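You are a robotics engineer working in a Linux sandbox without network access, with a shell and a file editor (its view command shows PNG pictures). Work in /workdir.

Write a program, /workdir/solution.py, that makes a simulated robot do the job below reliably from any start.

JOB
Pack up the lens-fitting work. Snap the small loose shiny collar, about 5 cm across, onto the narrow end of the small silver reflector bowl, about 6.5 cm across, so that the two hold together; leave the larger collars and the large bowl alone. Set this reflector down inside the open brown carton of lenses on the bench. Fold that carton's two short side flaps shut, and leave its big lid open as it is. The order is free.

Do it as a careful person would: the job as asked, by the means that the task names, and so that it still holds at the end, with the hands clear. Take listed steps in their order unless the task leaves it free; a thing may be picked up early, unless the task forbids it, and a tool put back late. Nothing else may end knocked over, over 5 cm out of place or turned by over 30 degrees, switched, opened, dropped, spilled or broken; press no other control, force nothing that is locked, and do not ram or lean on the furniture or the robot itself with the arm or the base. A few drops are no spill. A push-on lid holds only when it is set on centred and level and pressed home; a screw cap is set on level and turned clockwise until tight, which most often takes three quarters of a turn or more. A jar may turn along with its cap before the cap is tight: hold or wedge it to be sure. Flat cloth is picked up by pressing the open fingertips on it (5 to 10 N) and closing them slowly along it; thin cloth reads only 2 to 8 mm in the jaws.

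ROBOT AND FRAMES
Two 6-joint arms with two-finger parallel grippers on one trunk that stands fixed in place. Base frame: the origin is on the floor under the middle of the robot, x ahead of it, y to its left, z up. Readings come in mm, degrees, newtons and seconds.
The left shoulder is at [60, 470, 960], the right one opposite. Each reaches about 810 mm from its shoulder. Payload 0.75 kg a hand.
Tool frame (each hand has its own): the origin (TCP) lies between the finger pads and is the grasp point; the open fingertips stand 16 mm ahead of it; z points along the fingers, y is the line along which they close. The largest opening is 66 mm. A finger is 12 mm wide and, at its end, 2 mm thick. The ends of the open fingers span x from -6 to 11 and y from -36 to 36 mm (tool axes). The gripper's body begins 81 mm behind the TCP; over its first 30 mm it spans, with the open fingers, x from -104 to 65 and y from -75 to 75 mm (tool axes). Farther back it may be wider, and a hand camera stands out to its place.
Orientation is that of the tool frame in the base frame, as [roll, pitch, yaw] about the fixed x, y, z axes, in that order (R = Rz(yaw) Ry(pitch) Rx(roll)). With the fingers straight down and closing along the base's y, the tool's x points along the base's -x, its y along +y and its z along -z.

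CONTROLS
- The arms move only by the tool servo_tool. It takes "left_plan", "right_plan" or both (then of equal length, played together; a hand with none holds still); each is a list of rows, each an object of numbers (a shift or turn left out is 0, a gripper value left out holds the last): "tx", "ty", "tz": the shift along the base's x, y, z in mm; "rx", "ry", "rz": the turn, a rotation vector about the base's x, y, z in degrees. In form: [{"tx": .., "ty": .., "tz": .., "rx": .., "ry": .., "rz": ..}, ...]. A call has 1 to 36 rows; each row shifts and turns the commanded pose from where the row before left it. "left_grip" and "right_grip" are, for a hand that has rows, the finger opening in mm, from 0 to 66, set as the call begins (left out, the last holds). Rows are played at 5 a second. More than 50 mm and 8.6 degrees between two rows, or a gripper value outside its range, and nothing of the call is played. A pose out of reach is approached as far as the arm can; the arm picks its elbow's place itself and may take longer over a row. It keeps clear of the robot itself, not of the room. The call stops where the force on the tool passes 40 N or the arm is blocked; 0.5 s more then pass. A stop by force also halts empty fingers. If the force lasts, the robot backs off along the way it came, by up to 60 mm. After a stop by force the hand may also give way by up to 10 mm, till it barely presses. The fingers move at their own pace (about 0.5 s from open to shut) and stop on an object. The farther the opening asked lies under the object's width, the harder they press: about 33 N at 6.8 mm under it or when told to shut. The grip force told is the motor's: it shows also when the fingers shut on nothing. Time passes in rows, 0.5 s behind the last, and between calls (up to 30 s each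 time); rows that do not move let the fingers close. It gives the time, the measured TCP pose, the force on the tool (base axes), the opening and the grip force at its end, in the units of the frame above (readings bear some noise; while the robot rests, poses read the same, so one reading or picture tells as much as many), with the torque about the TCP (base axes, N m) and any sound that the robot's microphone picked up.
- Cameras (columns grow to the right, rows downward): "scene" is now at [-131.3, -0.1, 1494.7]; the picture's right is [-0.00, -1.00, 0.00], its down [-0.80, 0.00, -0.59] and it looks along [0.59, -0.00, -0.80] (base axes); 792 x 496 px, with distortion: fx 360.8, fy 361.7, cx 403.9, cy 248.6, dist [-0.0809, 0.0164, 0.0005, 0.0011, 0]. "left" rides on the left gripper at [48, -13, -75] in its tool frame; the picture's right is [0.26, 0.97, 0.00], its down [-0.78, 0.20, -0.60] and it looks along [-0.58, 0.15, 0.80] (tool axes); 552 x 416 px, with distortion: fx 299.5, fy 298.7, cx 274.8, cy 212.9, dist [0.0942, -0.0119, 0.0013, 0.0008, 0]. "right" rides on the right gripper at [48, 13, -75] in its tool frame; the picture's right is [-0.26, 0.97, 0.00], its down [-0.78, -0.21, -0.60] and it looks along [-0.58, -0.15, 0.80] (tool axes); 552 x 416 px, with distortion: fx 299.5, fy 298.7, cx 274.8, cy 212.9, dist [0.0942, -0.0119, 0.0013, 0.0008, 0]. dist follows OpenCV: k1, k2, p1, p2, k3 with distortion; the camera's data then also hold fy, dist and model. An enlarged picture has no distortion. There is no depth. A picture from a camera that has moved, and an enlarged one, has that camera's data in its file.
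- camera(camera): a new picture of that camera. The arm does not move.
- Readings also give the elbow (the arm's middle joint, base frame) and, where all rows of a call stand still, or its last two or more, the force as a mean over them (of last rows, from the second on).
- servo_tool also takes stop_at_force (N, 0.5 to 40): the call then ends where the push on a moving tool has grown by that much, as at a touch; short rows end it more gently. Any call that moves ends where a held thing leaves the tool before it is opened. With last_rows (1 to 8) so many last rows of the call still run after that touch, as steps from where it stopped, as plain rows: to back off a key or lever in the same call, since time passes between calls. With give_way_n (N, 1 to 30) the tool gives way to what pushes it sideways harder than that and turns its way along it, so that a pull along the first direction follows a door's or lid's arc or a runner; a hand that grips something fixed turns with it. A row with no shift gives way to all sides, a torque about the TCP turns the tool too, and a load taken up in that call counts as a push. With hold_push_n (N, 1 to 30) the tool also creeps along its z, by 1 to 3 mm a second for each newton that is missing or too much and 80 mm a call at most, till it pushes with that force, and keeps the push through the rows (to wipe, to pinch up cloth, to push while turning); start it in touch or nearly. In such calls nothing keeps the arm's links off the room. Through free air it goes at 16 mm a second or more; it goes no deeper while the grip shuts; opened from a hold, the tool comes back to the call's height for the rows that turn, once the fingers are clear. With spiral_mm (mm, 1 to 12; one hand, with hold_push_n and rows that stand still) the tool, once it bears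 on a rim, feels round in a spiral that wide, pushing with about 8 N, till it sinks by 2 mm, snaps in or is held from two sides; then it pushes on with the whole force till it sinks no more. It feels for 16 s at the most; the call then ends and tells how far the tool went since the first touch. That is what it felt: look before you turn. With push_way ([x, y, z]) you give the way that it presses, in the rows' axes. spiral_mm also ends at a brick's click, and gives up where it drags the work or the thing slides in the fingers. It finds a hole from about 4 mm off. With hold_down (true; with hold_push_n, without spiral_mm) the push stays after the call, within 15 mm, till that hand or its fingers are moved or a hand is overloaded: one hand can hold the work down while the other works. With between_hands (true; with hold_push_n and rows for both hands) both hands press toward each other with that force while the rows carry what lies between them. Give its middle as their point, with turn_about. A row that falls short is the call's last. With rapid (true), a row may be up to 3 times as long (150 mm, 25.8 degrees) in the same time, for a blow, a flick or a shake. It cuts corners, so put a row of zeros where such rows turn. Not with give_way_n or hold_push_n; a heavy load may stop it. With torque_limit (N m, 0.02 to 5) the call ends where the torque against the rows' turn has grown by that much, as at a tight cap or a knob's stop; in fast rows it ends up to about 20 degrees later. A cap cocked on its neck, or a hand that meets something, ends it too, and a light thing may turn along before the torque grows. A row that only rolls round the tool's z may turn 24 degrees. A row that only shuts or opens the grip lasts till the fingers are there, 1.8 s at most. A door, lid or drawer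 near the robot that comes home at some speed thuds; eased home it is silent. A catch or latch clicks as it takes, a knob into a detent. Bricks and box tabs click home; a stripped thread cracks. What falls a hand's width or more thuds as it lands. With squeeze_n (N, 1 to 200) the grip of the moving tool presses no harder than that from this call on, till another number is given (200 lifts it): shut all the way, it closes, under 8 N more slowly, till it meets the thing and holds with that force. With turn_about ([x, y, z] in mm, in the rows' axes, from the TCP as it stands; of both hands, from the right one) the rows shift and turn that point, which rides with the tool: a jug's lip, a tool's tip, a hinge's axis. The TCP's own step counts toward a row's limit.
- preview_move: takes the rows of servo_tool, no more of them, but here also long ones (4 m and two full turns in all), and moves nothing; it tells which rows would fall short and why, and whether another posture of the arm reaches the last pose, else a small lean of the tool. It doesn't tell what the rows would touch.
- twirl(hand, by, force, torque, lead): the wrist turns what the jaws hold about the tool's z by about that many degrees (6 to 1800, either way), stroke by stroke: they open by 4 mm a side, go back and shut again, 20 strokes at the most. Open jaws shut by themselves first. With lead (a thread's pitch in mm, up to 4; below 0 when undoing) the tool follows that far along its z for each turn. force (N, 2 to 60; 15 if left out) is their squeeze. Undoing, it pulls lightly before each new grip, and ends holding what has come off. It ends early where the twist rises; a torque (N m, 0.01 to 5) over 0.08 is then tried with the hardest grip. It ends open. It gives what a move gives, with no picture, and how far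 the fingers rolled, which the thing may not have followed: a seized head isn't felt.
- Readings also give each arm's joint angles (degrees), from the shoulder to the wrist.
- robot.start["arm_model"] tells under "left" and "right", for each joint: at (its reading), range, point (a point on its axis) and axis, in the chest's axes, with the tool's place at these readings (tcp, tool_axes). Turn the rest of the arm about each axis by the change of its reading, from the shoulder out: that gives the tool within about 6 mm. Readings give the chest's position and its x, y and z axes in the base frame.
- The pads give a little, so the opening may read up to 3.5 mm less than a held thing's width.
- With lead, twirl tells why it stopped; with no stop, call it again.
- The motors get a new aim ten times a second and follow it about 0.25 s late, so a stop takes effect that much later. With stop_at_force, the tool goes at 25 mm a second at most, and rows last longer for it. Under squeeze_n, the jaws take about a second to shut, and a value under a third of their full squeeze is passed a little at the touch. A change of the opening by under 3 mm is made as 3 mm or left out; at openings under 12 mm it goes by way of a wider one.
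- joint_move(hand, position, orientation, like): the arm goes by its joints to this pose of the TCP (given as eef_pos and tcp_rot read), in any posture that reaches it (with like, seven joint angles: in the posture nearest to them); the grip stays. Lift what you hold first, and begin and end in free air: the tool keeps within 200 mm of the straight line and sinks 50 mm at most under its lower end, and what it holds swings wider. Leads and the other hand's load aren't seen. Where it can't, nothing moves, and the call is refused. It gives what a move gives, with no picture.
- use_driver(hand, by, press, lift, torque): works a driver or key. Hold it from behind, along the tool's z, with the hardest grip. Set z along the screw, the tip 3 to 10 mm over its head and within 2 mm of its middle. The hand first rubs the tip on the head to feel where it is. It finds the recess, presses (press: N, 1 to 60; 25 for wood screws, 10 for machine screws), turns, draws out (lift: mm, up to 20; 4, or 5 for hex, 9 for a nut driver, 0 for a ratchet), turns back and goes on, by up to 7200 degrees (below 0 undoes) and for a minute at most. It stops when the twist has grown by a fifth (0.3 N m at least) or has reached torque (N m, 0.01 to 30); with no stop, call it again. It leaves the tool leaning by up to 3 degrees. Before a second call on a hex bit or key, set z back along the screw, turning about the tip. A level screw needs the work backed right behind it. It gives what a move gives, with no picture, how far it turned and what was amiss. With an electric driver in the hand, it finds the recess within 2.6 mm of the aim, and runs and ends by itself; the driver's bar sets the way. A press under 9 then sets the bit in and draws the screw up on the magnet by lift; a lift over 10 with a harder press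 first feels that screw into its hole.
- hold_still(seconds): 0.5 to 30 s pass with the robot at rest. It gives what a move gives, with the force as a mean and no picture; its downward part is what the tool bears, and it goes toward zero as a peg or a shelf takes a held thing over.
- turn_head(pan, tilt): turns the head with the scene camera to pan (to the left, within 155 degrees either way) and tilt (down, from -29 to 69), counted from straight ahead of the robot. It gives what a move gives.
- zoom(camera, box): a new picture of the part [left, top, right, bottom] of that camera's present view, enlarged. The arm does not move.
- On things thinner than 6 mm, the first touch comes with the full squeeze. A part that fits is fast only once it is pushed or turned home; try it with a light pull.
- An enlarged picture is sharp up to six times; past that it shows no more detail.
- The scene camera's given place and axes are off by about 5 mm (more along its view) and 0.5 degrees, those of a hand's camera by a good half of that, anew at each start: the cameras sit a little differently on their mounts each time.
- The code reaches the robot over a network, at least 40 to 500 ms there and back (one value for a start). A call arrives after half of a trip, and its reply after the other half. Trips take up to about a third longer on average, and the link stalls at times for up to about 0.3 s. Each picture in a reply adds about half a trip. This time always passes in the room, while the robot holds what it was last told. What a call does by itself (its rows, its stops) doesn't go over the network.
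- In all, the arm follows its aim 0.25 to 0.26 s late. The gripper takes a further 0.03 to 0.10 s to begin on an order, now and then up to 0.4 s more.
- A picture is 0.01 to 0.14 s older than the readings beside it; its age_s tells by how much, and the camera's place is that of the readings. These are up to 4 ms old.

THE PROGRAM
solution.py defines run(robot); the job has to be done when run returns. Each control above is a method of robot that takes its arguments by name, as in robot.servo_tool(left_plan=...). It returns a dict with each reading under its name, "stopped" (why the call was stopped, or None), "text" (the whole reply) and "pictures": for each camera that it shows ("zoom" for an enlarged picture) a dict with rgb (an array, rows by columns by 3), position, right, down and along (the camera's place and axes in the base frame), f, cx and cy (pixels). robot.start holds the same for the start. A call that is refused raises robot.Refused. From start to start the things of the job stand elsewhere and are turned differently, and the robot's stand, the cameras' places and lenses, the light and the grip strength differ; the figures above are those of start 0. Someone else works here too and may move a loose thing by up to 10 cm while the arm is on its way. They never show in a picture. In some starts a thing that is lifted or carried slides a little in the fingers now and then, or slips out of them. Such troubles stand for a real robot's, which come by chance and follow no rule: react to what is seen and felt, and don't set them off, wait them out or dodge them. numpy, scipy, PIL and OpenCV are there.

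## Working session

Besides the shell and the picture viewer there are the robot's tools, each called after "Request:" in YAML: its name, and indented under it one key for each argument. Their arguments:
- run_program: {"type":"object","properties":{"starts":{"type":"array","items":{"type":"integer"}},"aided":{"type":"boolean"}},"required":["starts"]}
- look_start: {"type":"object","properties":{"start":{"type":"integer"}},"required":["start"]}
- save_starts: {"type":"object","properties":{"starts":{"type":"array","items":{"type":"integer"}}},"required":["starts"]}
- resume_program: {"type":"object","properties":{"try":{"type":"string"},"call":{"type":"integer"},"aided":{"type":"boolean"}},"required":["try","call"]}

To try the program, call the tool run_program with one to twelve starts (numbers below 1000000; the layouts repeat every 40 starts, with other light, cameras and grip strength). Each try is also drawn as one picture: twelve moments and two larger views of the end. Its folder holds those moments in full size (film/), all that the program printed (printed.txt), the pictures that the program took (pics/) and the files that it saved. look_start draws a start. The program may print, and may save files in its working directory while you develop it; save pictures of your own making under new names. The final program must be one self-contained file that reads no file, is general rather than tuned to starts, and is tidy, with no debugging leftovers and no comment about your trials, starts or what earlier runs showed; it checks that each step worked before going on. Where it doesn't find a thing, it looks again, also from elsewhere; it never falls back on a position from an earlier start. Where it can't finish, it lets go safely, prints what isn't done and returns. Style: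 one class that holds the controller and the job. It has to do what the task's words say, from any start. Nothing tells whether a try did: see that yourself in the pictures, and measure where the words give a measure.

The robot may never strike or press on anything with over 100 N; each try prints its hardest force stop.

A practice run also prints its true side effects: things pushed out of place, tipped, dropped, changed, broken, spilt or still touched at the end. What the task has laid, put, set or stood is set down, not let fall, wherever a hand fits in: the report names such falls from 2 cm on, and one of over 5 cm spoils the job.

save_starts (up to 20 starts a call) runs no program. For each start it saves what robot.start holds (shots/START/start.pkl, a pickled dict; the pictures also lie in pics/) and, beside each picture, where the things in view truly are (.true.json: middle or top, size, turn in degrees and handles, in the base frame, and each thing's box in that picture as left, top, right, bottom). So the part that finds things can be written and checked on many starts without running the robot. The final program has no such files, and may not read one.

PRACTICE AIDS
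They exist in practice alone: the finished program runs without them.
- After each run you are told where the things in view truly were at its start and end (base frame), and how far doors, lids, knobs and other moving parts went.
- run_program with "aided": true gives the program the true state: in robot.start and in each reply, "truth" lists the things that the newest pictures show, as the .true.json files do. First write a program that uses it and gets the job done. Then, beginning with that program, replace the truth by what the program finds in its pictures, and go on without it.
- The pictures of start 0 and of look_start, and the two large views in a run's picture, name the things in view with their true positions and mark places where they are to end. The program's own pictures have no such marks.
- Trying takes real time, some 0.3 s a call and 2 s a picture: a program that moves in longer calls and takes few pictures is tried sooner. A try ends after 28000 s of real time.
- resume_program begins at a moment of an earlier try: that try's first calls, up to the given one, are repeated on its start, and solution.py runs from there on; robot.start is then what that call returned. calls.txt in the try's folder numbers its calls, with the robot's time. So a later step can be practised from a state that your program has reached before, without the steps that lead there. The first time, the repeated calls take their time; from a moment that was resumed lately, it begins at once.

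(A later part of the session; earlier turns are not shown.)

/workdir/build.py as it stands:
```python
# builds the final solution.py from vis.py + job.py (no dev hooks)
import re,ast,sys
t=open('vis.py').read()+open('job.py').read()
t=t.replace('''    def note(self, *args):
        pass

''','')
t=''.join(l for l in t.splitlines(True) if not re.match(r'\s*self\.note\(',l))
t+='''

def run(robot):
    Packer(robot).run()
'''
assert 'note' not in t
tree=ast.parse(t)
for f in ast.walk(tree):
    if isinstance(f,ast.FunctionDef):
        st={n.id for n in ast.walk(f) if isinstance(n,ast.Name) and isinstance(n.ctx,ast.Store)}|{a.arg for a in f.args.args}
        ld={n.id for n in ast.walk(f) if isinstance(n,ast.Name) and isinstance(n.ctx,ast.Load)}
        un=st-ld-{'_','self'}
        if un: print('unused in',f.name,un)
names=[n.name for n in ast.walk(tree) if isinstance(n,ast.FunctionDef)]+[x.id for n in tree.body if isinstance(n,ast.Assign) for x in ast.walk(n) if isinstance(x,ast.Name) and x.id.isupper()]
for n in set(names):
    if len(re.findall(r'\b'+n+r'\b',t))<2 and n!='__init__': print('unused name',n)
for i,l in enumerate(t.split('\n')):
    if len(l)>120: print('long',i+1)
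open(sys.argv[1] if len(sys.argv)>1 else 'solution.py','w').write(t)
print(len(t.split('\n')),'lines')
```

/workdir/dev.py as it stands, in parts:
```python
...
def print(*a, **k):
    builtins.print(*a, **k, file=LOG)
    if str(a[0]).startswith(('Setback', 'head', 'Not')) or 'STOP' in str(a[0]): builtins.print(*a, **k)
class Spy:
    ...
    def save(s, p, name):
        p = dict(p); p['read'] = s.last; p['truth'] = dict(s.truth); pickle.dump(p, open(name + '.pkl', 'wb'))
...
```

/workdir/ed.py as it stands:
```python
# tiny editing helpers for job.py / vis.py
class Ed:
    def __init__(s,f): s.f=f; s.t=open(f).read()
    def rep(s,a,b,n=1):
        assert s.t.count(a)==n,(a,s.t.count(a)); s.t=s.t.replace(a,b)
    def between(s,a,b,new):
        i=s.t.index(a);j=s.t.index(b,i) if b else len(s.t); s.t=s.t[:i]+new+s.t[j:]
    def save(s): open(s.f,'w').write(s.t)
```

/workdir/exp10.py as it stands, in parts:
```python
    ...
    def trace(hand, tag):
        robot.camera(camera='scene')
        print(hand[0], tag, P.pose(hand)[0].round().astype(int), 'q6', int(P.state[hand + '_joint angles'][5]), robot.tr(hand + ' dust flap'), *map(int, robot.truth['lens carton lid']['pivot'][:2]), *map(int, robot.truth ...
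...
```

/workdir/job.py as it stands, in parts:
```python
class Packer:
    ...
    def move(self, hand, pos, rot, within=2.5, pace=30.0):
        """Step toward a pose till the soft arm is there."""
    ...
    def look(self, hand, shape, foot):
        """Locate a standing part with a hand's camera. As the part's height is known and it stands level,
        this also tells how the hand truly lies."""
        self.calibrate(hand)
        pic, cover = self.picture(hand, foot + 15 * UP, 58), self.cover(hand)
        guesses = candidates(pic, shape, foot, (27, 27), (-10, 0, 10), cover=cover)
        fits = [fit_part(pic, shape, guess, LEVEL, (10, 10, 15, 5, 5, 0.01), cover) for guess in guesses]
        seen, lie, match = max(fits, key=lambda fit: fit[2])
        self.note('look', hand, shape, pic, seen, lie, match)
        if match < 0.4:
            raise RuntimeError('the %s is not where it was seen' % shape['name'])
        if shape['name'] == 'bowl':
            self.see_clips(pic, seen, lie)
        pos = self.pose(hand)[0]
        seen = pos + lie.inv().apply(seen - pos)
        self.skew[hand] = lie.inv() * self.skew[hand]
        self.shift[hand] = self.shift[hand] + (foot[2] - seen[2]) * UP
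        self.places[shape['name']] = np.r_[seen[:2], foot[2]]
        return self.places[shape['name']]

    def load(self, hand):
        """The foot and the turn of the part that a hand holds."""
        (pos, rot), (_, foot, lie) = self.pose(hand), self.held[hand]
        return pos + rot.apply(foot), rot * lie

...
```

Request:
run_program:
  starts: [152,156,157,146]
  aided: true

```text
start 152: the program crashed; ended at 12 s after 6 calls; force stops 0; side effects: none; picture: runs/035_start152/film.png
truly, at the start (base frame, mm): reflector bowl middle [619.0, 175.0, 776.0], turned -8.0 degrees; lens carton top [462.0, -68.0, 764.0], turned -90.0 degrees; right dust flap middle [428.0, -255.0, 870.0], turned to 196.1 degrees (shut 0.0, open 190.0); left dust flap middle [495.0, 121.0, 869.0], turned to 193.4 degrees (shut 0.0, open 190.0); lens carton lid middle [330.0, -44.0, 819.0], turned to 232.2 degrees (shut 0.0, open 190.0); lens middle [405.0, -134.0, 790.0], turned -83.0 degrees; lens middle [407.0, -134.0, 787.0], turned -76.0 degrees; tuck flap middle [263.0, -33.0, 754.0], turned to 38.0 degrees (shut 0.0, open 100.0); lens carton middle [462.0, -68.0, 820.0], turned -100.0 degrees; tissue paper middle [434.0, -50.0, 786.0], its own corners [[410.0, -20.0, 779.0], [407.0, -75.0, 792.0], [457.0, -77.0, 796.0], [460.0, -22.0, 780.0]], 100% lying open; tissue paper middle [470.0, -110.0, 793.0], its own corners [[427.0, -94.0, 793.0], [444.0, -148.0, 792.0], [512.0, -126.0, 791.0], [495.0, -72.0, 793.0]], 100% lying open; tissue paper middle [473.0, -166.0, 794.0], its own corners [[437.0, -136.0, 799.0], [430.0, -187.0, 788.0], [509.0, -192.0, 778.0], [516.0, -146.0, 800.0]], 94% lying open; tissue paper middle [470.0, -160.0, 790.0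], its own corners [[425.0, -136.0, 798.0], [431.0, -182.0, 770.0], [515.0, -185.0, 785.0], [509.0, -129.0, 788.0]], 92% lying open; right direction switch middle [504.0, -418.0, 1143.0], slid to -0.0 (shut 0.0, open 10.0); yellow screwdriver middle [562.0, 841.0, 771.0], turned 12.0 degrees; electric screwdriver middle [526.0, -405.0, 1085.0], turned -60.0 degrees
truly, at the end (base frame, mm): reflector bowl middle [619.0, 175.0, 776.0], turned -8.0 degrees; right dust flap middle [428.0, -255.0, 870.0], turned to 196.1 degrees (shut 0.0, open 190.0); left dust flap middle [495.0, 121.0, 869.0], turned to 193.4 degrees (shut 0.0, open 190.0); right direction switch middle [504.0, -418.0, 1143.0], slid to -0.0 (shut 0.0, open 10.0); electric screwdriver middle [526.0, -405.0, 1085.0], turned -60.0 degrees; right start lever middle [538.0, -426.0, 1057.0], turned to -0.0 degrees (shut 0.0, open 4.0); right torque collar middle [525.0, -405.0, 971.0], turned to 60.0 degrees (shut 0.0, open 200.0); right driver bit middle [524.0, -405.0, 917.0], turned to -0.0 degrees (shut 0.0, open 360.0); tissue paper middle [463.0, -315.0, 762.0], its own corners [[424.0, -296.0, 762.0], [445.0, -355.0, 762.0], [503.0, -333.0, 762.0], [482.0, -275.0, 762.0]], 100% lying open; reflector collar middle [460.0, 260.0, 774.0], turned -90.0 degrees
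truly, parts that move: right dust flap turns from 0 (shut) to 190 (open) degrees: 196.1 at the start, 196.1 to 196.1 on the way, 196.1 at the end; left dust flap turns from 0 (shut) to 190 (open) degrees: 193.4 at the start, 193.4 to 193.4 on the way, 193.4 at the end; lens carton lid turns from 0 (shut) to 190 (open) degrees: 232.2 at the start, 232.2 to 232.2 on the way, 232.2 at the end; tuck flap turns from 0 (shut) to 100 (open) degrees: 38 at the start, 38 to 38 on the way, 38 at the end; right direction switch slides from 0 (shut) to 10 (open) mm: -0 at the start, -0 to -0 on the way, -0 at the end; right torque collar turns from 0 (shut) to 200 (open) degrees: 60 at the start, 60 to 60 on the way, 60 at the end; right driver bit turns from 0 (shut) to 360 (open) degrees: -0 at the start, -0 to -0 on the way, -0 at the end; right start lever turns from 0 (shut) to 4 (open) degrees: -0 at the start, -0 to -0 on the way, -0 at the end
Traceback (most recent call last):
  File "solution.py", line 1100, in run
    try: P.run()
         ~~~~~^^
  File "solution.py", line 1033, in run
    if self.advance():
       ~~~~~~~~~~~~^^
  File "solution.py", line 996, in advance
    self.find_carton()
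    ~~~~~~~~~~~~~~~~^^
  File "solution.py", line 568, in find_carton
    whole = self.picture('scene', self.head['position'] + self.head['along'], np.inf)
  File "solution.py", line 1096, in picture
    if name == 'scene' and radius > 60: s.robot.save(pic, 'h%03d_r%d' % (s.robot.n, radius))
                                                          ~~~~~~~~~~~~^~~~~~~~~~~~~~~~~~~~~
OverflowError: cannot convert float infinity to integer

start 156: the program crashed; ended at 10 s after 6 calls; force stops 0; side effects: none; picture: runs/035_start156/film.png
truly, at the start (base frame, mm): reflector bowl middle [646.0, 267.0, 776.0], turned 100.0 degrees; lens carton top [412.0, -18.0, 764.0], turned -90.0 degrees; right dust flap middle [378.0, -205.0, 870.0], turned to 196.1 degrees (shut 0.0, open 190.0); left dust flap middle [445.0, 171.0, 869.0], turned to 193.4 degrees (shut 0.0, open 190.0); lens carton lid middle [280.0, 6.0, 819.0], turned to 232.2 degrees (shut 0.0, open 190.0); lens middle [355.0, -84.0, 790.0], turned -83.0 degrees; lens middle [357.0, -84.0, 787.0], turned -76.0 degrees; lens middle [357.0, -85.0, 784.0], turned -87.0 degrees; lens middle [355.0, -84.0, 781.0], turned -23.0 degrees; lens middle [365.0, -35.0, 787.0], turned -73.0 degrees; lens middle [339.0, -129.0, 779.0], turned -59.0 degrees; lens middle [365.0, -37.0, 784.0], turned -78.0 degrees; lens middle [356.0, -85.0, 778.0], turned -66.0 degrees; lens middle [356.0, -83.0, 775.0], turned -82.0 degrees; lens middle [340.0, -132.0, 776.0], turned -60.0 degrees; lens carton middle [412.0, -18.0, 820.0], turned -100.0 degrees
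truly, at the end (base frame, mm): reflector bowl middle [646.0, 267.0, 776.0], turned 100.0 degrees; lens carton top [412.0, -18.0, 764.0], turned -90.0 degrees; right dust flap middle [378.0, -205.0, 870.0], turned to 196.1 degrees (shut 0.0, open 190.0); left dust flap middle [445.0, 171.0, 869.0], turned to 193.4 degrees (shut 0.0, open 190.0); right direction switch middle [454.0, -368.0, 1143.0], slid to -0.0 (shut 0.0, open 10.0); electric screwdriver middle [476.0, -355.0, 1085.0], turned -60.0 degrees; right start lever middle [488.0, -376.0, 1057.0], turned to -0.0 degrees (shut 0.0, open 4.0); right torque collar middle [475.0, -355.0, 971.0], turned to 60.0 degrees (shut 0.0, open 200.0); right driver bit middle [474.0, -355.0, 917.0], turned to -0.0 degrees (shut 0.0, open 360.0); reflector collar middle [410.0, 310.0, 774.0], turned -90.0 degrees; tissue paper middle [414.0, -265.0, 762.0], its own corners [[374.0, -246.0, 762.0], [395.0, -305.0, 762.0], [453.0, -283.0, 762.0], [432.0, -225.0, 762.0]], 100% lying open; tissue paper middle [460.0, 306.0, 762.0], its own corners [[451.0, 303.0, 764.0], [456.0, 297.0, 760.0], [469.0, 308.0, 760.0], [463.0, 315.0, 760.0]], 100% lying open
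truly, parts that move: right dust flap turns from 0 (shut) to 190 (open) degrees: 196.1 at the start, 196.1 to 196.1 on the way, 196.1 at the end; left dust flap turns from 0 (shut) to 190 (open) degrees: 193.4 at the start, 193.4 to 193.4 on the way, 193.4 at the end; lens carton lid turns from 0 (shut) to 190 (open) degrees: 232.2 at the start, 232.2 to 232.2 on the way, 232.2 at the end; right direction switch slides from 0 (shut) to 10 (open) mm: -0 at the start, -0 to -0 on the way, -0 at the end; right torque collar turns from 0 (shut) to 200 (open) degrees: 60 at the start, 60 to 60 on the way, 60 at the end; right driver bit turns from 0 (shut) to 360 (open) degrees: -0 at the start, -0 to -0 on the way, -0 at the end; right start lever turns from 0 (shut) to 4 (open) degrees: -0 at the start, -0 to -0 on the way, -0 at the end
Traceback (most recent call last):
  File "solution.py", line 1100, in run
    try: P.run()
         ~~~~~^^
  File "solution.py", line 1033, in run
    if self.advance():
       ~~~~~~~~~~~~^^
  File "solution.py", line 996, in advance
    self.find_carton()
    ~~~~~~~~~~~~~~~~^^
  File "solution.py", line 568, in find_carton
    whole = self.picture('scene', self.head['position'] + self.head['along'], np.inf)
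  File "solution.py", line 1096, in picture
    if name == 'scene' and radius > 60: s.robot.save(pic, 'h%03d_r%d' % (s.robot.n, radius))
                                                          ~~~~~~~~~~~~^~~~~~~~~~~~~~~~~~~~~
OverflowError: cannot convert float infinity to integer

start 157: the program crashed; ended at 12 s after 7 calls; force stops 0; side effects: none; picture: runs/035_start157/film.png
truly, at the start (base frame, mm): reflector bowl middle [538.0, 216.0, 776.0], turned 168.0 degrees; lens carton top [412.0, -68.0, 764.0], turned -90.0 degrees; right dust flap middle [378.0, -255.0, 870.0], turned to 196.1 degrees (shut 0.0, open 190.0); left dust flap middle [445.0, 121.0, 869.0], turned to 193.4 degrees (shut 0.0, open 190.0); lens carton lid middle [280.0, -44.0, 819.0], turned to 232.2 degrees (shut 0.0, open 190.0); lens middle [355.0, -134.0, 790.0], turned -83.0 degrees; lens middle [357.0, -134.0, 787.0], turned -76.0 degrees; lens middle [365.0, -85.0, 787.0], turned -73.0 degrees; lens middle [357.0, -135.0, 784.0], turned -87.0 degrees; lens middle [365.0, -87.0, 784.0], turned -78.0 degrees; lens middle [355.0, -134.0, 781.0], turned -23.0 degrees; lens carton middle [412.0, -68.0, 820.0], turned -100.0 degrees; lens middle [366.0, -85.0, 781.0], turned -77.0 degrees; lens middle [356.0, -135.0, 778.0], turned -66.0 degrees; lens middle [365.0, -86.0, 778.0], turned -4.0 degrees; lens middle [356.0, -133.0, 775.0], turned -82.0 degrees
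truly, at the end (base frame, mm): reflector bowl middle [538.0, 216.0, 776.0], turned 168.0 degrees; lens carton top [412.0, -68.0, 764.0], turned -90.0 degrees; right dust flap middle [378.0, -255.0, 870.0], turned to 196.1 degrees (shut 0.0, open 190.0); left dust flap middle [445.0, 121.0, 869.0], turned to 193.4 degrees (shut 0.0, open 190.0); right direction switch middle [454.0, -418.0, 1143.0], slid to -0.0 (shut 0.0, open 10.0); electric screwdriver middle [476.0, -405.0, 1085.0], turned -60.0 degrees; right start lever middle [488.0, -426.0, 1057.0], turned to -0.0 degrees (shut 0.0, open 4.0); right torque collar middle [475.0, -405.0, 971.0], turned to 60.0 degrees (shut 0.0, open 200.0); right driver bit middle [474.0, -405.0, 917.0], turned to -0.0 degrees (shut 0.0, open 360.0); tissue paper middle [413.0, -315.0, 762.0], its own corners [[374.0, -296.0, 762.0], [395.0, -355.0, 762.0], [453.0, -333.0, 762.0], [432.0, -275.0, 762.0]], 100% lying open; reflector collar middle [410.0, 260.0, 774.0], turned -90.0 degrees; tissue paper middle [460.0, 256.0, 762.0], its own corners [[451.0, 253.0, 764.0], [456.0, 247.0, 760.0], [469.0, 258.0, 760.0], [463.0, 265.0, 760.0]], 100% lying open; lens middle [355.0, -134.0, 790.0], turned -83.0 degrees; tissue paper middle [423.0, -166.0, 794.0], its own corners [[387.0, -136.0, 799.0], [380.0, -187.0, 788.0], [459.0, -192.0, 778.0], [466.0, -146.0, 800.0]], 94% lying open; lens middle [357.0, -134.0, 787.0], turned -76.0 degrees; tissue paper middle [420.0, -160.0, 790.0], its own corners [[375.0, -136.0, 798.0], [381.0, -182.0, 770.0], [465.0, -185.0, 785.0], [459.0, -129.0, 788.0]], 92% lying open
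truly, parts that move: right dust flap turns from 0 (shut) to 190 (open) degrees: 196.1 at the start, 196.1 to 196.1 on the way, 196.1 at the end; left dust flap turns from 0 (shut) to 190 (open) degrees: 193.4 at the start, 193.4 to 193.4 on the way, 193.4 at the end; lens carton lid turns from 0 (shut) to 190 (open) degrees: 232.2 at the start, 232.2 to 232.2 on the way, 232.2 at the end; right direction switch slides from 0 (shut) to 10 (open) mm: -0 at the start, -0 to -0 on the way, -0 at the end; right torque collar turns from 0 (shut) to 200 (open) degrees: 60 at the start, 60 to 60 on the way, 60 at the end; right driver bit turns from 0 (shut) to 360 (open) degrees: -0 at the start, -0 to -0 on the way, -0 at the end; right start lever turns from 0 (shut) to 4 (open) degrees: -0 at the start, -0 to -0 on the way, -0 at the end
Traceback (most recent call last):
  File "solution.py", line 1100, in run
    try: P.run()
         ~~~~~^^
  File "solution.py", line 1033, in run
    if self.advance():
       ~~~~~~~~~~~~^^
  File "solution.py", line 996, in advance
    self.find_carton()
    ~~~~~~~~~~~~~~~~^^
  File "solution.py", line 568, in find_carton
    whole = self.picture('scene', self.head['position'] + self.head['along'], np.inf)
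  File "solution.py", line 1096, in picture
    if name == 'scene' and radius > 60: s.robot.save(pic, 'h%03d_r%d' % (s.robot.n, radius))
                                                          ~~~~~~~~~~~~^~~~~~~~~~~~~~~~~~~~~
OverflowError: cannot convert float infinity to integer

start 146: the program crashed; ended at 14 s after 7 calls; force stops 0; side effects: none; picture: runs/035_start146/film.png
truly, at the start (base frame, mm): reflector bowl middle [652.0, 361.0, 776.0], turned -1.0 degrees; lens carton top [462.0, -68.0, 764.0], turned -90.0 degrees; right dust flap middle [428.0, -255.0, 870.0], turned to 196.1 degrees (shut 0.0, open 190.0); left dust flap middle [495.0, 121.0, 869.0], turned to 193.4 degrees (shut 0.0, open 190.0); lens carton lid middle [330.0, -44.0, 819.0], turned to 232.2 degrees (shut 0.0, open 190.0); tuck flap middle [263.0, -33.0, 754.0], turned to 38.0 degrees (shut 0.0, open 100.0); lens carton middle [462.0, -68.0, 820.0], turned -100.0 degrees; tissue paper middle [434.0, -50.0, 786.0], its own corners [[410.0, -20.0, 779.0], [407.0, -75.0, 792.0], [457.0, -77.0, 796.0], [460.0, -22.0, 780.0]], 100% lying open; lens middle [465.0, -94.0, 792.0], turned -88.0 degrees; tissue paper middle [470.0, -110.0, 793.0], its own corners [[427.0, -94.0, 793.0], [444.0, -148.0, 792.0], [512.0, -126.0, 791.0], [495.0, -72.0, 793.0]], 100% lying open; tissue paper middle [470.0, -160.0, 790.0], its own corners [[425.0, -136.0, 798.0], [431.0, -182.0, 770.0], [515.0, -185.0, 785.0], [509.0, -129.0, 788.0]], 92% lying open; tissue paper middle [473.0, -166.0, 794.0], its own corners [[437.0, -136.0, 799.0], [430.0, -187.0, 788.0], [509.0, -192.0, 778.0], [516.0, -146.0, 800.0]], 94% lying open; lens middle [511.0, -101.0, 790.0],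 turned -21.0 degrees; tissue paper middle [487.0, -25.0, 786.0], its own corners [[444.0, 13.0, 784.0], [438.0, -47.0, 800.0], [531.0, -63.0, 790.0], [538.0, 1.0, 785.0]], 96% lying open; tissue paper middle [494.0, -26.0, 790.0], its own corners [[489.0, 25.0, 788.0], [442.0, -23.0, 790.0], [500.0, -75.0, 793.0], [546.0, -30.0, 785.0]], 99% lying open; lens middle [511.0, -104.0, 787.0], turned -67.0 degrees
truly, at the end (base frame, mm): reflector bowl middle [652.0, 361.0, 776.0], turned -1.0 degrees; right dust flap middle [428.0, -255.0, 870.0], turned to 196.1 degrees (shut 0.0, open 190.0); left dust flap middle [495.0, 121.0, 869.0], turned to 193.4 degrees (shut 0.0, open 190.0); right direction switch middle [504.0, -418.0, 1143.0], slid to -0.0 (shut 0.0, open 10.0); electric screwdriver middle [526.0, -405.0, 1085.0], turned -60.0 degrees; right start lever middle [538.0, -426.0, 1057.0], turned to -0.0 degrees (shut 0.0, open 4.0); right torque collar middle [525.0, -405.0, 971.0], turned to 60.0 degrees (shut 0.0, open 200.0); right driver bit middle [524.0, -405.0, 917.0], turned to -0.0 degrees (shut 0.0, open 360.0); tissue paper middle [463.0, -315.0, 762.0], its own corners [[424.0, -296.0, 762.0], [445.0, -355.0, 762.0], [503.0, -333.0, 762.0], [482.0, -275.0, 762.0]], 100% lying open; reflector collar middle [460.0, 260.0, 774.0], turned -90.0 degrees
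truly, parts that move: right dust flap turns from 0 (shut) to 190 (open) degrees: 196.1 at the start, 196.1 to 196.1 on the way, 196.1 at the end; left dust flap turns from 0 (shut) to 190 (open) degrees: 193.4 at the start, 193.4 to 193.4 on the way, 193.4 at the end; lens carton lid turns from 0 (shut) to 190 (open) degrees: 232.2 at the start, 232.2 to 232.2 on the way, 232.2 at the end; tuck flap turns from 0 (shut) to 100 (open) degrees: 38 at the start, 38 to 38 on the way, 38 at the end; right direction switch slides from 0 (shut) to 10 (open) mm: -0 at the start, -0 to -0 on the way, -0 at the end; right torque collar turns from 0 (shut) to 200 (open) degrees: 60 at the start, 60 to 60 on the way, 60 at the end; right driver bit turns from 0 (shut) to 360 (open) degrees: -0 at the start, -0 to -0 on the way, -0 at the end; right start lever turns from 0 (shut) to 4 (open) degrees: -0 at the start, -0 to -0 on the way, -0 at the end
Traceback (most recent call last):
  File "solution.py", line 1100, in run
    try: P.run()
         ~~~~~^^
  File "solution.py", line 1033, in run
    if self.advance():
       ~~~~~~~~~~~~^^
  File "solution.py", line 996, in advance
    self.find_carton()
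    ~~~~~~~~~~~~~~~~^^
  File "solution.py", line 568, in find_carton
    whole = self.picture('scene', self.head['position'] + self.head['along'], np.inf)
  File "solution.py", line 1096, in picture
    if name == 'scene' and radius > 60: s.robot.save(pic, 'h%03d_r%d' % (s.robot.n, radius))
                                                          ~~~~~~~~~~~~^~~~~~~~~~~~~~~~~~~~~
OverflowError: cannot convert float infinity to integer
```

```bash
cd /workdir && sed -i "s/if name == 'scene' and radius > 60:/if name == 'scene' and 60 < radius < 1000:/" dev.py && cat vis.py job.py dev.py > solution.py && python3 -m py_compile solution.py
```

```text
(no output)
```

Request:
run_program:
  starts: [152,156,157,146]
  aided: true

```text
start 152: the program ran to its end; ended at 496 s after 332 calls; force stops 0; side effects: none; picture: runs/036_start152/film.png
truly, at the start (base frame, mm): reflector bowl middle [619.0, 175.0, 776.0], turned -8.0 degrees; lens carton top [462.0, -68.0, 764.0], turned -90.0 degrees; right dust flap middle [428.0, -255.0, 870.0], turned to 196.1 degrees (shut 0.0, open 190.0); left dust flap middle [495.0, 121.0, 869.0], turned to 193.4 degrees (shut 0.0, open 190.0); lens carton lid middle [330.0, -44.0, 819.0], turned to 232.2 degrees (shut 0.0, open 190.0); lens middle [405.0, -134.0, 790.0], turned -83.0 degrees; lens middle [407.0, -134.0, 787.0], turned -76.0 degrees; tuck flap middle [263.0, -33.0, 754.0], turned to 38.0 degrees (shut 0.0, open 100.0); lens carton middle [462.0, -68.0, 820.0], turned -100.0 degrees; tissue paper middle [434.0, -50.0, 786.0], its own corners [[410.0, -20.0, 779.0], [407.0, -75.0, 792.0], [457.0, -77.0, 796.0], [460.0, -22.0, 780.0]], 100% lying open; tissue paper middle [470.0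, -110.0, 793.0], its own corners [[427.0, -94.0, 793.0], [444.0, -148.0, 792.0], [512.0, -126.0, 791.0], [495.0, -72.0, 793.0]], 100% lying open; tissue paper middle [473.0, -166.0, 794.0], its own corners [[437.0, -136.0, 799.0], [430.0, -187.0, 788.0], [509.0, -192.0, 778.0], [516.0, -146.0, 800.0]], 94% lying open; tissue paper middle [470.0, -160.0, 790.0], its own corners [[425.0, -136.0, 798.0], [431.0, -182.0, 770.0], [515.0, -185.0, 785.0], [509.0, -129.0, 788.0]], 92% lying open; right direction switch middle [504.0, -418.0, 1143.0], slid to -0.0 (shut 0.0, open 10.0); yellow screwdriver middle [562.0, 841.0, 771.0], turned 12.0 degrees; electric screwdriver middle [526.0, -405.0, 1085.0], turned -60.0 degrees
truly, at the end (base frame, mm): reflector bowl middle [487.0, -105.0, 809.0], turned -177.0 degrees; right dust flap middle [443.0, -172.0, 882.0], turned to -0.0 degrees (shut 0.0, open 190.0); left dust flap middle [480.0, 39.0, 880.0], turned to -0.0 degrees (shut 0.0, open 190.0); right direction switch middle [504.0, -418.0, 1143.0], slid to -0.0 (shut 0.0, open 10.0); electric screwdriver middle [526.0, -405.0, 1085.0], turned -60.0 degrees; right start lever middle [538.0, -426.0, 1057.0], turned to -0.0 degrees (shut 0.0, open 4.0); right torque collar middle [525.0, -405.0, 971.0], turned to 60.0 degrees (shut 0.0, open 200.0); right driver bit middle [524.0, -405.0, 917.0], turned to -0.0 degrees (shut 0.0, open 360.0); tissue paper middle [463.0, -315.0, 762.0], its own corners [[424.0, -296.0, 762.0], [445.0, -355.0, 762.0], [503.0, -333.0, 762.0], [482.0, -275.0, 762.0]], 100% lying open; tissue paper middle [510.0, 256.0, 762.0], its own corners [[501.0, 253.0, 764.0], [506.0, 247.0, 760.0], [519.0, 258.0, 760.0], [513.0, 265.0, 760.0]],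 100% lying open
truly, parts that move: right dust flap turns from 0 (shut) to 190 (open) degrees: 196.1 at the start, -0 to 197.4 on the way, -0 at the end; left dust flap turns from 0 (shut) to 190 (open) degrees: 193.4 at the start, -0 to 193.4 on the way, -0 at the end; lens carton lid turns from 0 (shut) to 190 (open) degrees: 232.2 at the start, 232.2 to 233.9 on the way, 233.9 at the end; tuck flap turns from 0 (shut) to 100 (open) degrees: 38 at the start, 38 to 38 on the way, 38 at the end; right direction switch slides from 0 (shut) to 10 (open) mm: -0 at the start, -0 to -0 on the way, -0 at the end; right torque collar turns from 0 (shut) to 200 (open) degrees: 60 at the start, 60 to 60 on the way, 60 at the end; right driver bit turns from 0 (shut) to 360 (open) degrees: -0 at the start, -0 to -0 on the way, -0 at the end; right start lever turns from 0 (shut) to 4 (open) degrees: -0 at the start, -0 to -0 on the way, -0 at the end
Setback: the bowl is not where it was seen
head [-15.8   3.1   9.1] flaps {1: 0.0, -1: 4.0} skew [array([-0.4, -0.9,  0. ]), array([-1.6, -2.8, -0. ])] {'left': array([0. , 0. , 0.6]), 'right': array([-0.7, -0.2, -2. ])}

start 156: the program ran to its end; ended at 414 s after 302 calls; force stops 0; side effects: none; picture: runs/036_start156/film.png
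truly, at the start (base frame, mm): reflector bowl middle [646.0, 267.0, 776.0], turned 100.0 degrees; lens carton top [412.0, -18.0, 764.0], turned -90.0 degrees; right dust flap middle [378.0, -205.0, 870.0], turned to 196.1 degrees (shut 0.0, open 190.0); left dust flap middle [445.0, 171.0, 869.0], turned to 193.4 degrees (shut 0.0, open 190.0); lens carton lid middle [280.0, 6.0, 819.0], turned to 232.2 degrees (shut 0.0, open 190.0); lens middle [355.0, -84.0, 790.0], turned -83.0 degrees; lens middle [357.0, -84.0, 787.0], turned -76.0 degrees; lens middle [357.0, -85.0, 784.0], turned -87.0 degrees; lens middle [355.0, -84.0, 781.0], turned -23.0 degrees; lens middle [365.0, -35.0, 787.0], turned -73.0 degrees; lens middle [339.0, -129.0, 779.0], turned -59.0 degrees; lens middle [365.0, -37.0, 784.0], turned -78.0 degrees; lens middle [356.0, -85.0, 778.0], turned -66.0 degrees; lens middle [356.0, -83.0, 775.0], turned -82.0 degrees; lens middle [340.0, -132.0, 776.0], turned -60.0 degrees; lens carton middle [412.0, -18.0, 820.0], turned -100.0 degrees
truly, at the end (base frame, mm): reflector bowl middle [427.0, -57.0, 809.0], turned 4.0 degrees; lens carton top [410.0, -15.0, 764.0], turned -91.0 degrees; right dust flap middle [390.0, -119.0, 882.0], turned to -0.0 degrees (shut 0.0, open 190.0); left dust flap middle [429.0, 91.0, 880.0], turned to -0.0 degrees (shut 0.0, open 190.0); right direction switch middle [454.0, -368.0, 1143.0], slid to -0.0 (shut 0.0, open 10.0); electric screwdriver middle [476.0, -355.0, 1085.0], turned -60.0 degrees; right start lever middle [488.0, -376.0, 1057.0], turned to -0.0 degrees (shut 0.0, open 4.0); right torque collar middle [475.0, -355.0, 971.0], turned to 60.0 degrees (shut 0.0, open 200.0); right driver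 bit middle [474.0, -355.0, 917.0], turned to -0.0 degrees (shut 0.0, open 360.0); tissue paper middle [414.0, -265.0, 762.0], its own corners [[374.0, -246.0, 762.0], [395.0, -305.0, 762.0], [453.0, -283.0, 762.0], [432.0, -225.0, 762.0]], 100% lying open; tissue paper middle [460.0, 306.0, 762.0], its own corners [[451.0, 303.0, 764.0], [456.0, 297.0, 760.0], [469.0, 308.0, 760.0], [463.0, 315.0, 760.0]], 100% lying open
truly, parts that move: right dust flap turns from 0 (shut) to 190 (open) degrees: 196.1 at the start, -0 to 197.3 on the way, -0 at the end; left dust flap turns from 0 (shut) to 190 (open) degrees: 193.4 at the start, -0 to 193.4 on the way, -0 at the end; lens carton lid turns from 0 (shut) to 190 (open) degrees: 232.2 at the start, 232.2 to 232.9 on the way, 232.9 at the end; right direction switch slides from 0 (shut) to 10 (open) mm: -0 at the start, -0 to -0 on the way, -0 at the end; right torque collar turns from 0 (shut) to 200 (open) degrees: 60 at the start, 60 to 60 on the way, 60 at the end; right driver bit turns from 0 (shut) to 360 (open) degrees: -0 at the start, -0 to -0 on the way, -0 at the end; right start lever turns from 0 (shut) to 4 (open) degrees: -0 at the start, -0 to -0 on the way, -0 at the end
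head [ 0.6 -2.1 12.4] flaps {1: 0.0, -1: 4.0} skew [array([ 0.2,  0.6, -0. ]), array([ 2.2, -1.9,  0. ])] {'left': array([ 0. ,  0. , -0.6]), 'right': array([ 1.7, -1.3,  3.2])}

start 157: the program ran to its end; ended at 455 s after 307 calls; force stops 0; side effects: none; picture: runs/036_start157/film.png
truly, at the start (base frame, mm): reflector bowl middle [538.0, 216.0, 776.0], turned 168.0 degrees; lens carton top [412.0, -68.0, 764.0], turned -90.0 degrees; right dust flap middle [378.0, -255.0, 870.0], turned to 196.1 degrees (shut 0.0, open 190.0); left dust flap middle [445.0, 121.0, 869.0], turned to 193.4 degrees (shut 0.0, open 190.0); lens carton lid middle [280.0, -44.0, 819.0], turned to 232.2 degrees (shut 0.0, open 190.0); lens middle [355.0, -134.0, 790.0], turned -83.0 degrees; lens middle [357.0, -134.0, 787.0], turned -76.0 degrees; lens middle [365.0, -85.0, 787.0], turned -73.0 degrees; lens middle [357.0, -135.0, 784.0], turned -87.0 degrees; lens middle [365.0, -87.0, 784.0], turned -78.0 degrees; lens middle [355.0, -134.0, 781.0], turned -23.0 degrees; lens carton middle [412.0, -68.0, 820.0], turned -100.0 degrees; lens middle [366.0, -85.0, 781.0], turned -77.0 degrees; lens middle [356.0, -135.0, 778.0], turned -66.0 degrees; lens middle [365.0, -86.0, 778.0], turned -4.0 degrees; lens middle [356.0, -133.0, 775.0], turned -82.0 degrees
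truly, at the end (base frame, mm): reflector bowl middle [438.0, -111.0, 809.0], turned -3.0 degrees; lens carton top [412.0, -68.0, 764.0], turned -90.0 degrees; right dust flap middle [393.0, -172.0, 882.0], turned to -0.0 degrees (shut 0.0, open 190.0); left dust flap middle [430.0, 38.0, 880.0], turned to -0.0 degrees (shut 0.0, open 190.0); right direction switch middle [454.0, -418.0, 1143.0], slid to -0.0 (shut 0.0, open 10.0); electric screwdriver middle [476.0, -405.0, 1085.0], turned -60.0 degrees; right start lever middle [488.0, -426.0, 1057.0], turned to -0.0 degrees (shut 0.0, open 4.0); right torque collar middle [475.0, -405.0, 971.0], turned to 60.0 degrees (shut 0.0, open 200.0); right driver bit middle [474.0, -405.0, 917.0], turned to -0.0 degrees (shut 0.0, open 360.0); tissue paper middle [413.0, -315.0, 762.0], its own corners [[374.0, -296.0, 762.0], [395.0, -355.0, 762.0], [453.0, -333.0, 762.0], [432.0, -275.0, 762.0]], 100% lying open; tissue paper middle [460.0, 256.0, 762.0], its own corners [[451.0, 253.0, 764.0], [456.0, 247.0, 760.0], [469.0, 258.0, 760.0], [463.0, 265.0, 760.0]], 100% lying open; tissue paper middle [422.0, -168.0, 792.0], its own corners [[385.0, -138.0, 796.0], [379.0, -190.0, 791.0], [458.0, -194.0, 778.0], [464.0, -146.0, 792.0]], 98% lying open; lens middle [357.0, -134.0, 787.0], turned -76.0 degrees; tissue paper middle [419.0, -161.0, 789.0], its own corners [[373.0, -139.0, 796.0], [380.0, -186.0, 771.0], [464.0, -186.0, 785.0], [457.0, -127.0, 789.0]], 98% lying open; lens middle [356.0, -133.0, 781.0], turned -23.0 degrees; lens middle [356.0, -133.0, 775.0], turned -82.0 degrees
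truly, parts that move: right dust flap turns from 0 (shut) to 190 (open) degrees: 196.1 at the start, -0 to 197.3 on the way, -0 at the end; left dust flap turns from 0 (shut) to 190 (open) degrees: 193.4 at the start, 0 to 193.4 on the way, -0 at the end; lens carton lid turns from 0 (shut) to 190 (open) degrees: 232.2 at the start, 232.2 to 233 on the way, 233 at the end; right direction switch slides from 0 (shut) to 10 (open) mm: -0 at the start, -0 to -0 on the way, -0 at the end; right torque collar turns from 0 (shut) to 200 (open) degrees: 60 at the start, 60 to 60 on the way, 60 at the end; right driver bit turns from 0 (shut) to 360 (open) degrees: -0 at the start, -0 to -0 on the way, -0 at the end; right start lever turns from 0 (shut) to 4 (open) degrees: -0 at the start, -0 to -0 on the way, -0 at the end
head [-0.9 -3.1  7.8] flaps {1: 0.0, -1: 2.0} skew [array([-0.3,  0.3,  0. ]), array([-0.7, -0.9, -0. ])] {'left': array([ 0. ,  0. , -0.5]), 'right': array([ 0.9, -2.3,  2.5])}

start 146: the program ran to its end; ended at 618 s after 379 calls; force stops 0; side effects: none; picture: runs/036_start146/film.png
truly, at the start (base frame, mm): reflector bowl middle [652.0, 361.0, 776.0], turned -1.0 degrees; lens carton top [462.0, -68.0, 764.0], turned -90.0 degrees; right dust flap middle [428.0, -255.0, 870.0], turned to 196.1 degrees (shut 0.0, open 190.0); left dust flap middle [495.0, 121.0, 869.0], turned to 193.4 degrees (shut 0.0, open 190.0); lens carton lid middle [330.0, -44.0, 819.0], turned to 232.2 degrees (shut 0.0, open 190.0); tuck flap middle [263.0, -33.0, 754.0], turned to 38.0 degrees (shut 0.0, open 100.0); lens carton middle [462.0, -68.0, 820.0], turned -100.0 degrees; tissue paper middle [434.0, -50.0, 786.0], its own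 corners [[410.0, -20.0, 779.0], [407.0, -75.0, 792.0], [457.0, -77.0, 796.0], [460.0, -22.0, 780.0]], 100% lying open; lens middle [465.0, -94.0, 792.0], turned -88.0 degrees; tissue paper middle [470.0, -110.0, 793.0], its own corners [[427.0, -94.0, 793.0], [444.0, -148.0, 792.0], [512.0, -126.0, 791.0], [495.0, -72.0, 793.0]], 100% lying open; tissue paper middle [470.0, -160.0, 790.0], its own corners [[425.0, -136.0, 798.0], [431.0, -182.0, 770.0], [515.0, -185.0, 785.0], [509.0, -129.0, 788.0]], 92% lying open; tissue paper middle [473.0, -166.0, 794.0], its own corners [[437.0, -136.0, 799.0], [430.0, -187.0, 788.0], [509.0, -192.0, 778.0], [516.0, -146.0, 800.0]], 94% lying open; lens middle [511.0, -101.0, 790.0], turned -21.0 degrees; tissue paper middle [487.0, -25.0, 786.0], its own corners [[444.0, 13.0, 784.0], [438.0, -47.0, 800.0], [531.0, -63.0, 790.0], [538.0, 1.0, 785.0]], 96% lying open; tissue paper middle [494.0, -26.0, 790.0], its own corners [[489.0, 25.0, 788.0], [442.0, -23.0, 790.0], [500.0, -75.0, 793.0], [546.0, -30.0, 785.0]], 99% lying open; lens middle [511.0, -104.0, 787.0], turned -67.0 degrees
truly, at the end (base frame, mm): reflector bowl middle [489.0, -108.0, 809.0], turned -175.0 degrees; right dust flap middle [446.0, -161.0, 881.0], turned to -0.0 degrees (shut 0.0, open 190.0); left dust flap middle [483.0, 49.0, 880.0], turned to -0.0 degrees (shut 0.0, open 190.0); right direction switch middle [504.0, -418.0, 1143.0], slid to -0.0 (shut 0.0, open 10.0); electric screwdriver middle [526.0, -405.0, 1085.0], turned -60.0 degrees; right start lever middle [538.0, -426.0, 1057.0], turned to -0.0 degrees (shut 0.0, open 4.0); right torque collar middle [525.0, -405.0, 971.0], turned to 60.0 degrees (shut 0.0, open 200.0); right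 driver bit middle [524.0, -405.0, 917.0], turned to -0.0 degrees (shut 0.0, open 360.0); tissue paper middle [463.0, -315.0, 762.0], its own corners [[424.0, -296.0, 762.0], [445.0, -355.0, 762.0], [503.0, -333.0, 762.0], [482.0, -275.0, 762.0]], 100% lying open
truly, parts that move: right dust flap turns from 0 (shut) to 190 (open) degrees: 196.1 at the start, -0 to 199.1 on the way, -0 at the end; left dust flap turns from 0 (shut) to 190 (open) degrees: 193.4 at the start, -0 to 193.4 on the way, -0 at the end; lens carton lid turns from 0 (shut) to 190 (open) degrees: 232.2 at the start, 232.2 to 234.5 on the way, 234.5 at the end; tuck flap turns from 0 (shut) to 100 (open) degrees: 38 at the start, 38 to 38 on the way, 38 at the end; right direction switch slides from 0 (shut) to 10 (open) mm: -0 at the start, -0 to -0 on the way, -0 at the end; right torque collar turns from 0 (shut) to 200 (open) degrees: 60 at the start, 60 to 60 on the way, 60 at the end; right driver bit turns from 0 (shut) to 360 (open) degrees: -0 at the start, -0 to -0 on the way, -0 at the end; right start lever turns from 0 (shut) to 4 (open) degrees: -0 at the start, -0 to -0 on the way, -0 at the end
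  #90 STOP stopped in row 4 (left hand): the held thing left the tool; the commanded pose is now the 
Setback: the bowl slipped out of the left hand
head [-18.6  -4.5   8.6] flaps {1: 0.0, -1: 0.0} skew [array([ 1. ,  1.3, -0. ]), array([-3.3, -0. ,  0. ])] {'left': array([ 0. ,  0. , -0.5]), 'right': array([-3.1, -7.1, -9. ])}
```

```bash
cd /workdir; grep -h "clings\|stuck\|width" runs/036_*/log.txt | sed 's/.*#/#/' | paste - - - - - - | cut -c1-220; echo; grep -n "" runs/036_start146/log.txt | sed -n '8,30p' | cut -c1-190; echo ...; tail -22 runs/036_start146/log.txt | cut -c1-190
```

```text
#86 width 61.6	#116 width 56.9	#129 clings bowl 0.13	#160 width 50.0	#205 clings reflector 0.21	#227 width 51.5
#255 clings reflector 0.25	#286 width 51.5	#328 clings reflector 0.18	#77 width 63.7	#91 stuck 63.7	#96 clings bowl 0.14
#138 width 51.6	#191 clings reflector 0.2	#211 width 51.0	#232 clings reflector 0.24	#255 width 51.6	#286 clings reflector 0.17
#75 width 56.9	#87 clings bowl 0.13	#112 width 50.2	#157 clings reflector 0.18	#177 width 50.8	#196 clings reflector 0.24
#217 width 51.7	#256 clings reflector 0.22	#87 width 57.0	#100 clings bowl 0.16	#125 width 50.7	#171 clings reflector 0.2
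#191 width 50.3	#210 clings reflector 0.23	#234 width 51.4	#261 clings reflector 0.34		

8:1.4 0.0 0.1 0.1 -0.1 0.1 0.3 #61 carton [458.5 -71.1 881.5] -10.2 {1: 2.0, -1: 195.0} 0.94 | l [-0.0] r [197.0]
9:#63 carton [458.5 -71.1 881.5] -10.2 {1: 2.0, -1: 195.0} 0.94 | l [-0.0] r [197.0]
10:#66 4 spot bowl [653.  360.9 761.8] [0. 0.] 0.69 | bowl [[652.0, 361.0, 776.0], -1.0, 0]
11:#66 clips 178.0
12:#69 5 spot collar [459.4 258.9 760.3] [-0. -0.] 0.67 | collar [[460.0, 260.0, 774.0], -90.0, 0]
13:#75 6 look bowl [652.5 361.7 760. ] [-0.3 -0.3] 0.78 | bowl [[652.0, 361.0, 776.0], -1.0, 0]
14:#75 clips 0.0
15:#81 7 look bowl [652.2 362.2 760.2] [-0.  -0.1] 0.77 | bowl [[652.0, 361.0, 776.0], -1.0, 0]
16:#81 clips 0.0
17:#86 width 61.6
18:#88 8 held bowl [652.5 362.8 772.9] [ 0.  -0.5] 0.66 | bowl [[652.0, 362.0, 790.0], -5.0, 0]
19:#88 bring 16.0 [-10.3  15. ] -20.18 [528.5 368.9 760. ]
20:  #90 STOP stopped in row 4 (left hand): the held thing left the tool; the commanded pose is now the 
21:Setback: the bowl slipped out of the left hand
22:#96 carton [458.5 -71.  881.5] -10.2 {1: 2.0, -1: 195.0} 0.93 | l [-0.0] r [197.0]
23:#99 9 spot bowl [630.8 363.2 764.7] [ 0. -0.] 0.70 | bowl [[633.0, 364.0, 776.0], -26.0, 0]
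24:#99 clips 153.0
25:#102 10 spot collar [459.6 259.  760.1] [-0. -0.] 0.66 | collar [[460.0, 260.0, 774.0], -90.0, 0]
26:#107 11 look bowl [631.9 366.3 758.5] [ 0.9 -0.1] 0.78 | bowl [[633.0, 364.0, 776.0], -26.0, 0]
27:#107 clips 154.0
28:#109 12 look bowl [632.  364.8 760.6] [0.1 0.2] 0.78 | bowl [[633.0, 364.0, 776.0], -26.0, 0]
29:#109 clips 154.0
30:#112 13 look bowl [632.  364.4 760.2] [-0.   0.2] 0.78 | bowl [[633.0, 364.0, 776.0], -26.0, 0]
...
#229 37 held reflector [529.1 369.9 779.7] [-0.2  0.2] 0.68 | bowl [[529.0, 369.0, 796.0], -10.0, 0]
#236 38 held reflector [459.8  24.1 892.7] [0.1 0.1] 0.65 | bowl [[461.0, 25.0, 908.0], -86.0, 2]
-0.8 3.4 0.9 1.9 2.7 0.9 0.2 0.2 0.3 0.1 0.2 0.0 0.0 0.5 0.1 #251 stood [461.1  22.8 882.4]
#255 clings reflector 0.25
#260 carton [458.3 -71.  881.5] -10.2 {1: 2.0, -1: 195.0} 0.93 | l [-0.0] r [197.3]
#262 39 spot reflector [459.3  21.3 880.4] [-0.1 -0.6] 0.70 | bowl [[460.0, 25.0, 897.0], -85.0, 1]
#269 mount [-1.6 -0.5  0.6] 0.84
#270 40 look reflector [460.1  33.5 891.7] [3.9 0.2] 0.67 | bowl [[460.0, 25.0, 897.0], -85.0, 1]
#273 41 look reflector [458.6  20.7 890.4] [-0.4 -0.1] 0.65 | bowl [[460.0, 25.0, 897.0], -85.0, 1]
#277 42 look reflector [458.8  20.4 883.3] [-0.2 -0.1] 0.63 | bowl [[460.0, 25.0, 897.0], -85.0, 1]
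#286 width 51.5
#288 43 held reflector [460.5  23.6 905.3] [0.6 0. ] 0.65 | bowl [[463.0, 28.0, 921.0], -85.0, 0]
#288 stow [ 30.  -50.1 -93.5] -10 30 16.23
#294 44 held reflector [ 480.  -125.1  816.2] [0. 0.] 0.63 | bowl [[489.0, -118.0, 844.0], -175.0, 2]
-1.2 -0.8 4.9 -0.2 0.1 2.1 0.2 0.8 2.6 1.3 0.1 1.3 3.1 3.0 3.3 3.3 3.2 4.3 0.4 0.7 1.0 1.8 0.4 0.3 0.0 0.1 0.4 0.6 0.7 1.4 #324 stood [ 478.9 -124.7  781.7]
#328 clings reflector 0.18
#334 carton [458.  -70.8 881.5] -10.3 {1: 2.0, -1: 195.0} 0.89 | l [-0.0] r [197.8]
#339 47 spot reflector [ 484.3 -120.7  791.5] [3.  1.6] 0.67 | bowl [[486.0, -117.0, 809.0], -175.0, 4]
#340 carton [458.  -70.8 881.5] -10.3 {1: 2.0, -1: 195.0} 0.89 | l [-0.0] r [197.8]
4.2 1.2 1.8 3.0 2.4 3.8 3.1 2.2 0.8 0.4 0.3 0.4 0.0 0.8 0.9 #377 carton [461.6 -60.3 881.5] -10.0 {1: 0.0, -1: 0.0} 0.94 | l [-0.0] r [-0.0]
#379 carton [461.6 -60.3 881.5] -9.9 {1: 0.0, -1: 0.0} 0.94 | l [-0.0] r [-0.0]
head [-18.6  -4.5   8.6] flaps {1: 0.0, -1: 0.0} skew [array([ 1. ,  1.3, -0. ]), array([-3.3, -0. ,  0. ])] {'left': array([ 0. ,  0. , -0.5]), 'right': array([-3.1, -7.1, -9. ])}
```

```bash
cd /workdir && cat > foldz.py <<'EOF'
# reading of the fingertip height at the end of each fold vs. the learnt shift
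import sys,glob,pickle,re,numpy as np
from scipy.spatial.transform import Rotation as R
for d in sorted(sum((glob.glob('runs/'+a) for a in sys.argv[1:]),[])):
    try: T=pickle.load(open(d+'/trace.pkl','rb'))
    except Exception: continue
    L=open(d+'/log.txt').read()
    m=re.search(r"skew \[array\(\[(.*?)\]\), array\(\[(.*?)\]\)\].*'right': array\(\[(.*?)\]\)",L)
    if not m: continue
    out=[]
    for h in('left','right'):
        zs=[]
        for a in T:
            s=a[2];p=a[1].get(h+'_plan')
            if p and s[h+'_opening']<5 and len(p)<=3 and abs(sum(r.get('tz',0) for r in p)+3)<1e-6:
                zs.append((np.array(s[h+'_eef_pos'])+R.from_euler('xyz',s[h+'_tcp_rot'],degrees=True).apply([3,0,16]))[2]-881.5)
        out.append(min(zs) if zs else np.nan)
    c=re.findall(r'carton \[(.*?)\]',L);c=[np.array(x.split(),float) for x in c]
    print(d[5:],'tip-rim l %.1f r %.1f'%tuple(out),'| r shift',m.group(3),'skew',m.group(2)[:11],'| shove %.1f'%np.linalg.norm(c[-1]-c[-3]))
EOF
python3 foldz.py '026*' '027*' '036*' | cut -c1-130
```

```text
026_start25 tip-rim l 3.6 r 1.4 | r shift -1.6, -7.5,  0.5 skew  0.5,  0.9, | shove 0.3
026_start27 tip-rim l -0.1 r -2.3 | r shift  0.2, -2.8,  4.3 skew 1.6, 0.6, 0 | shove 0.2
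026_start3 tip-rim l 6.9 r 8.9 | r shift -0.2, -5. , -2.3 skew -0.1,  0.3, | shove 1.1
026_start4 tip-rim l 3.7 r 16.3 | r shift -4.8,  8. , -4.9 skew -2.8, -4.4, | shove 1.6
026_start5 tip-rim l 6.3 r 5.8 | r shift -1.4, -6.5,  1.7 skew  0.5,  0.5, | shove 0.5
026_start7 tip-rim l 6.2 r 2.9 | r shift -0.6, -5.5,  1.4 skew 2. , 0.9, 0 | shove 3.4
026_start8 tip-rim l 7.0 r 4.0 | r shift -2.7, -7.8,  2.7 skew  1.4,  0.8, | shove 1.2
026_start9 tip-rim l 3.6 r 3.8 | r shift -3.3, -0.9,  5.1 skew  1.9, -0.6, | shove 4.5
027_start50 tip-rim l 3.6 r 4.3 | r shift -1.7, -5.4, -0.2 skew 1.8, 0.4, 0 | shove 0.9
027_start51 tip-rim l 1.0 r 5.0 | r shift  3.2, -2.1, -3.  skew -2.3,  1.2, | shove 0.3
027_start53 tip-rim l 11.2 r 10.4 | r shift -3.3, -4.5, -3.8 skew -2.9, -1.9, | shove 0.1
027_start54 tip-rim l 2.9 r 8.7 | r shift -0.7,  0.2, -0.6 skew -0.2, -1.4, | shove 1.3
027_start55 tip-rim l 3.1 r 13.9 | r shift -5.8,  2.7, -4.5 skew -3.9, -5. , | shove 0.3
027_start57 tip-rim l 2.7 r 14.9 | r shift -4.3, -0.5, -3.8 skew -3.2, -4.7, | shove 1.1
027_start58 tip-rim l 0.4 r -1.3 | r shift -0.6, -0.8,  9.1 skew  3.2, -0.9, | shove 3.1
027_start59 tip-rim l 5.1 r 1.6 | r shift  4. , -4.3,  3.3 skew 1.6, 0.3, 0 | shove 0.4
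027_start60 tip-rim l 3.6 r -3.9 | r shift   0.3, -13. ,   5.7 skew 2.8, 1.5, 0 | shove 0.1
027_start61 tip-rim l 2.7 r 2.9 | r shift -5.1, -3.9,  5.  skew 1.7, 1.2, 0 | shove 0.4
027_start62 tip-rim l 2.6 r 1.6 | r shift  0. , -0.7,  2.8 skew -0.5,  0.9, | shove 0.2
027_start63 tip-rim l 12.8 r 6.2 | r shift -2.3, -7.6, -0.7 skew  0.1, -0.9, | shove 0.9
036_start146 tip-rim l 3.9 r 10.2 | r shift -3.1, -7.1, -9.  skew -3.3, -0. , | shove 11.1
036_start152 tip-rim l 2.2 r 10.8 | r shift -0.7, -0.2, -2.  skew -1.6, -2.8, | shove 0.8
036_start156 tip-rim l 4.3 r 6.2 | r shift  1.7, -1.3,  3.2 skew  2.2, -1.9, | shove 4.6
036_start157 tip-rim l 3.6 r 4.3 | r shift  0.9, -2.3,  2.5 skew -0.7, -0.9, | shove 0.3
```

```bash
cd /workdir && python3 - <<'EOF'
from ed import Ed
j=Ed('job.py')
j.rep('''            if match < 0.4:
                return
            self.move(hand, pos + 4''','''            if match < 0.45:
                return
            self.move(hand, pos + 4''')
j.save()
EOF
python3 build.py final2.py && cat vis.py job.py dev.py > solution.py
```

```text
1022 lines
```

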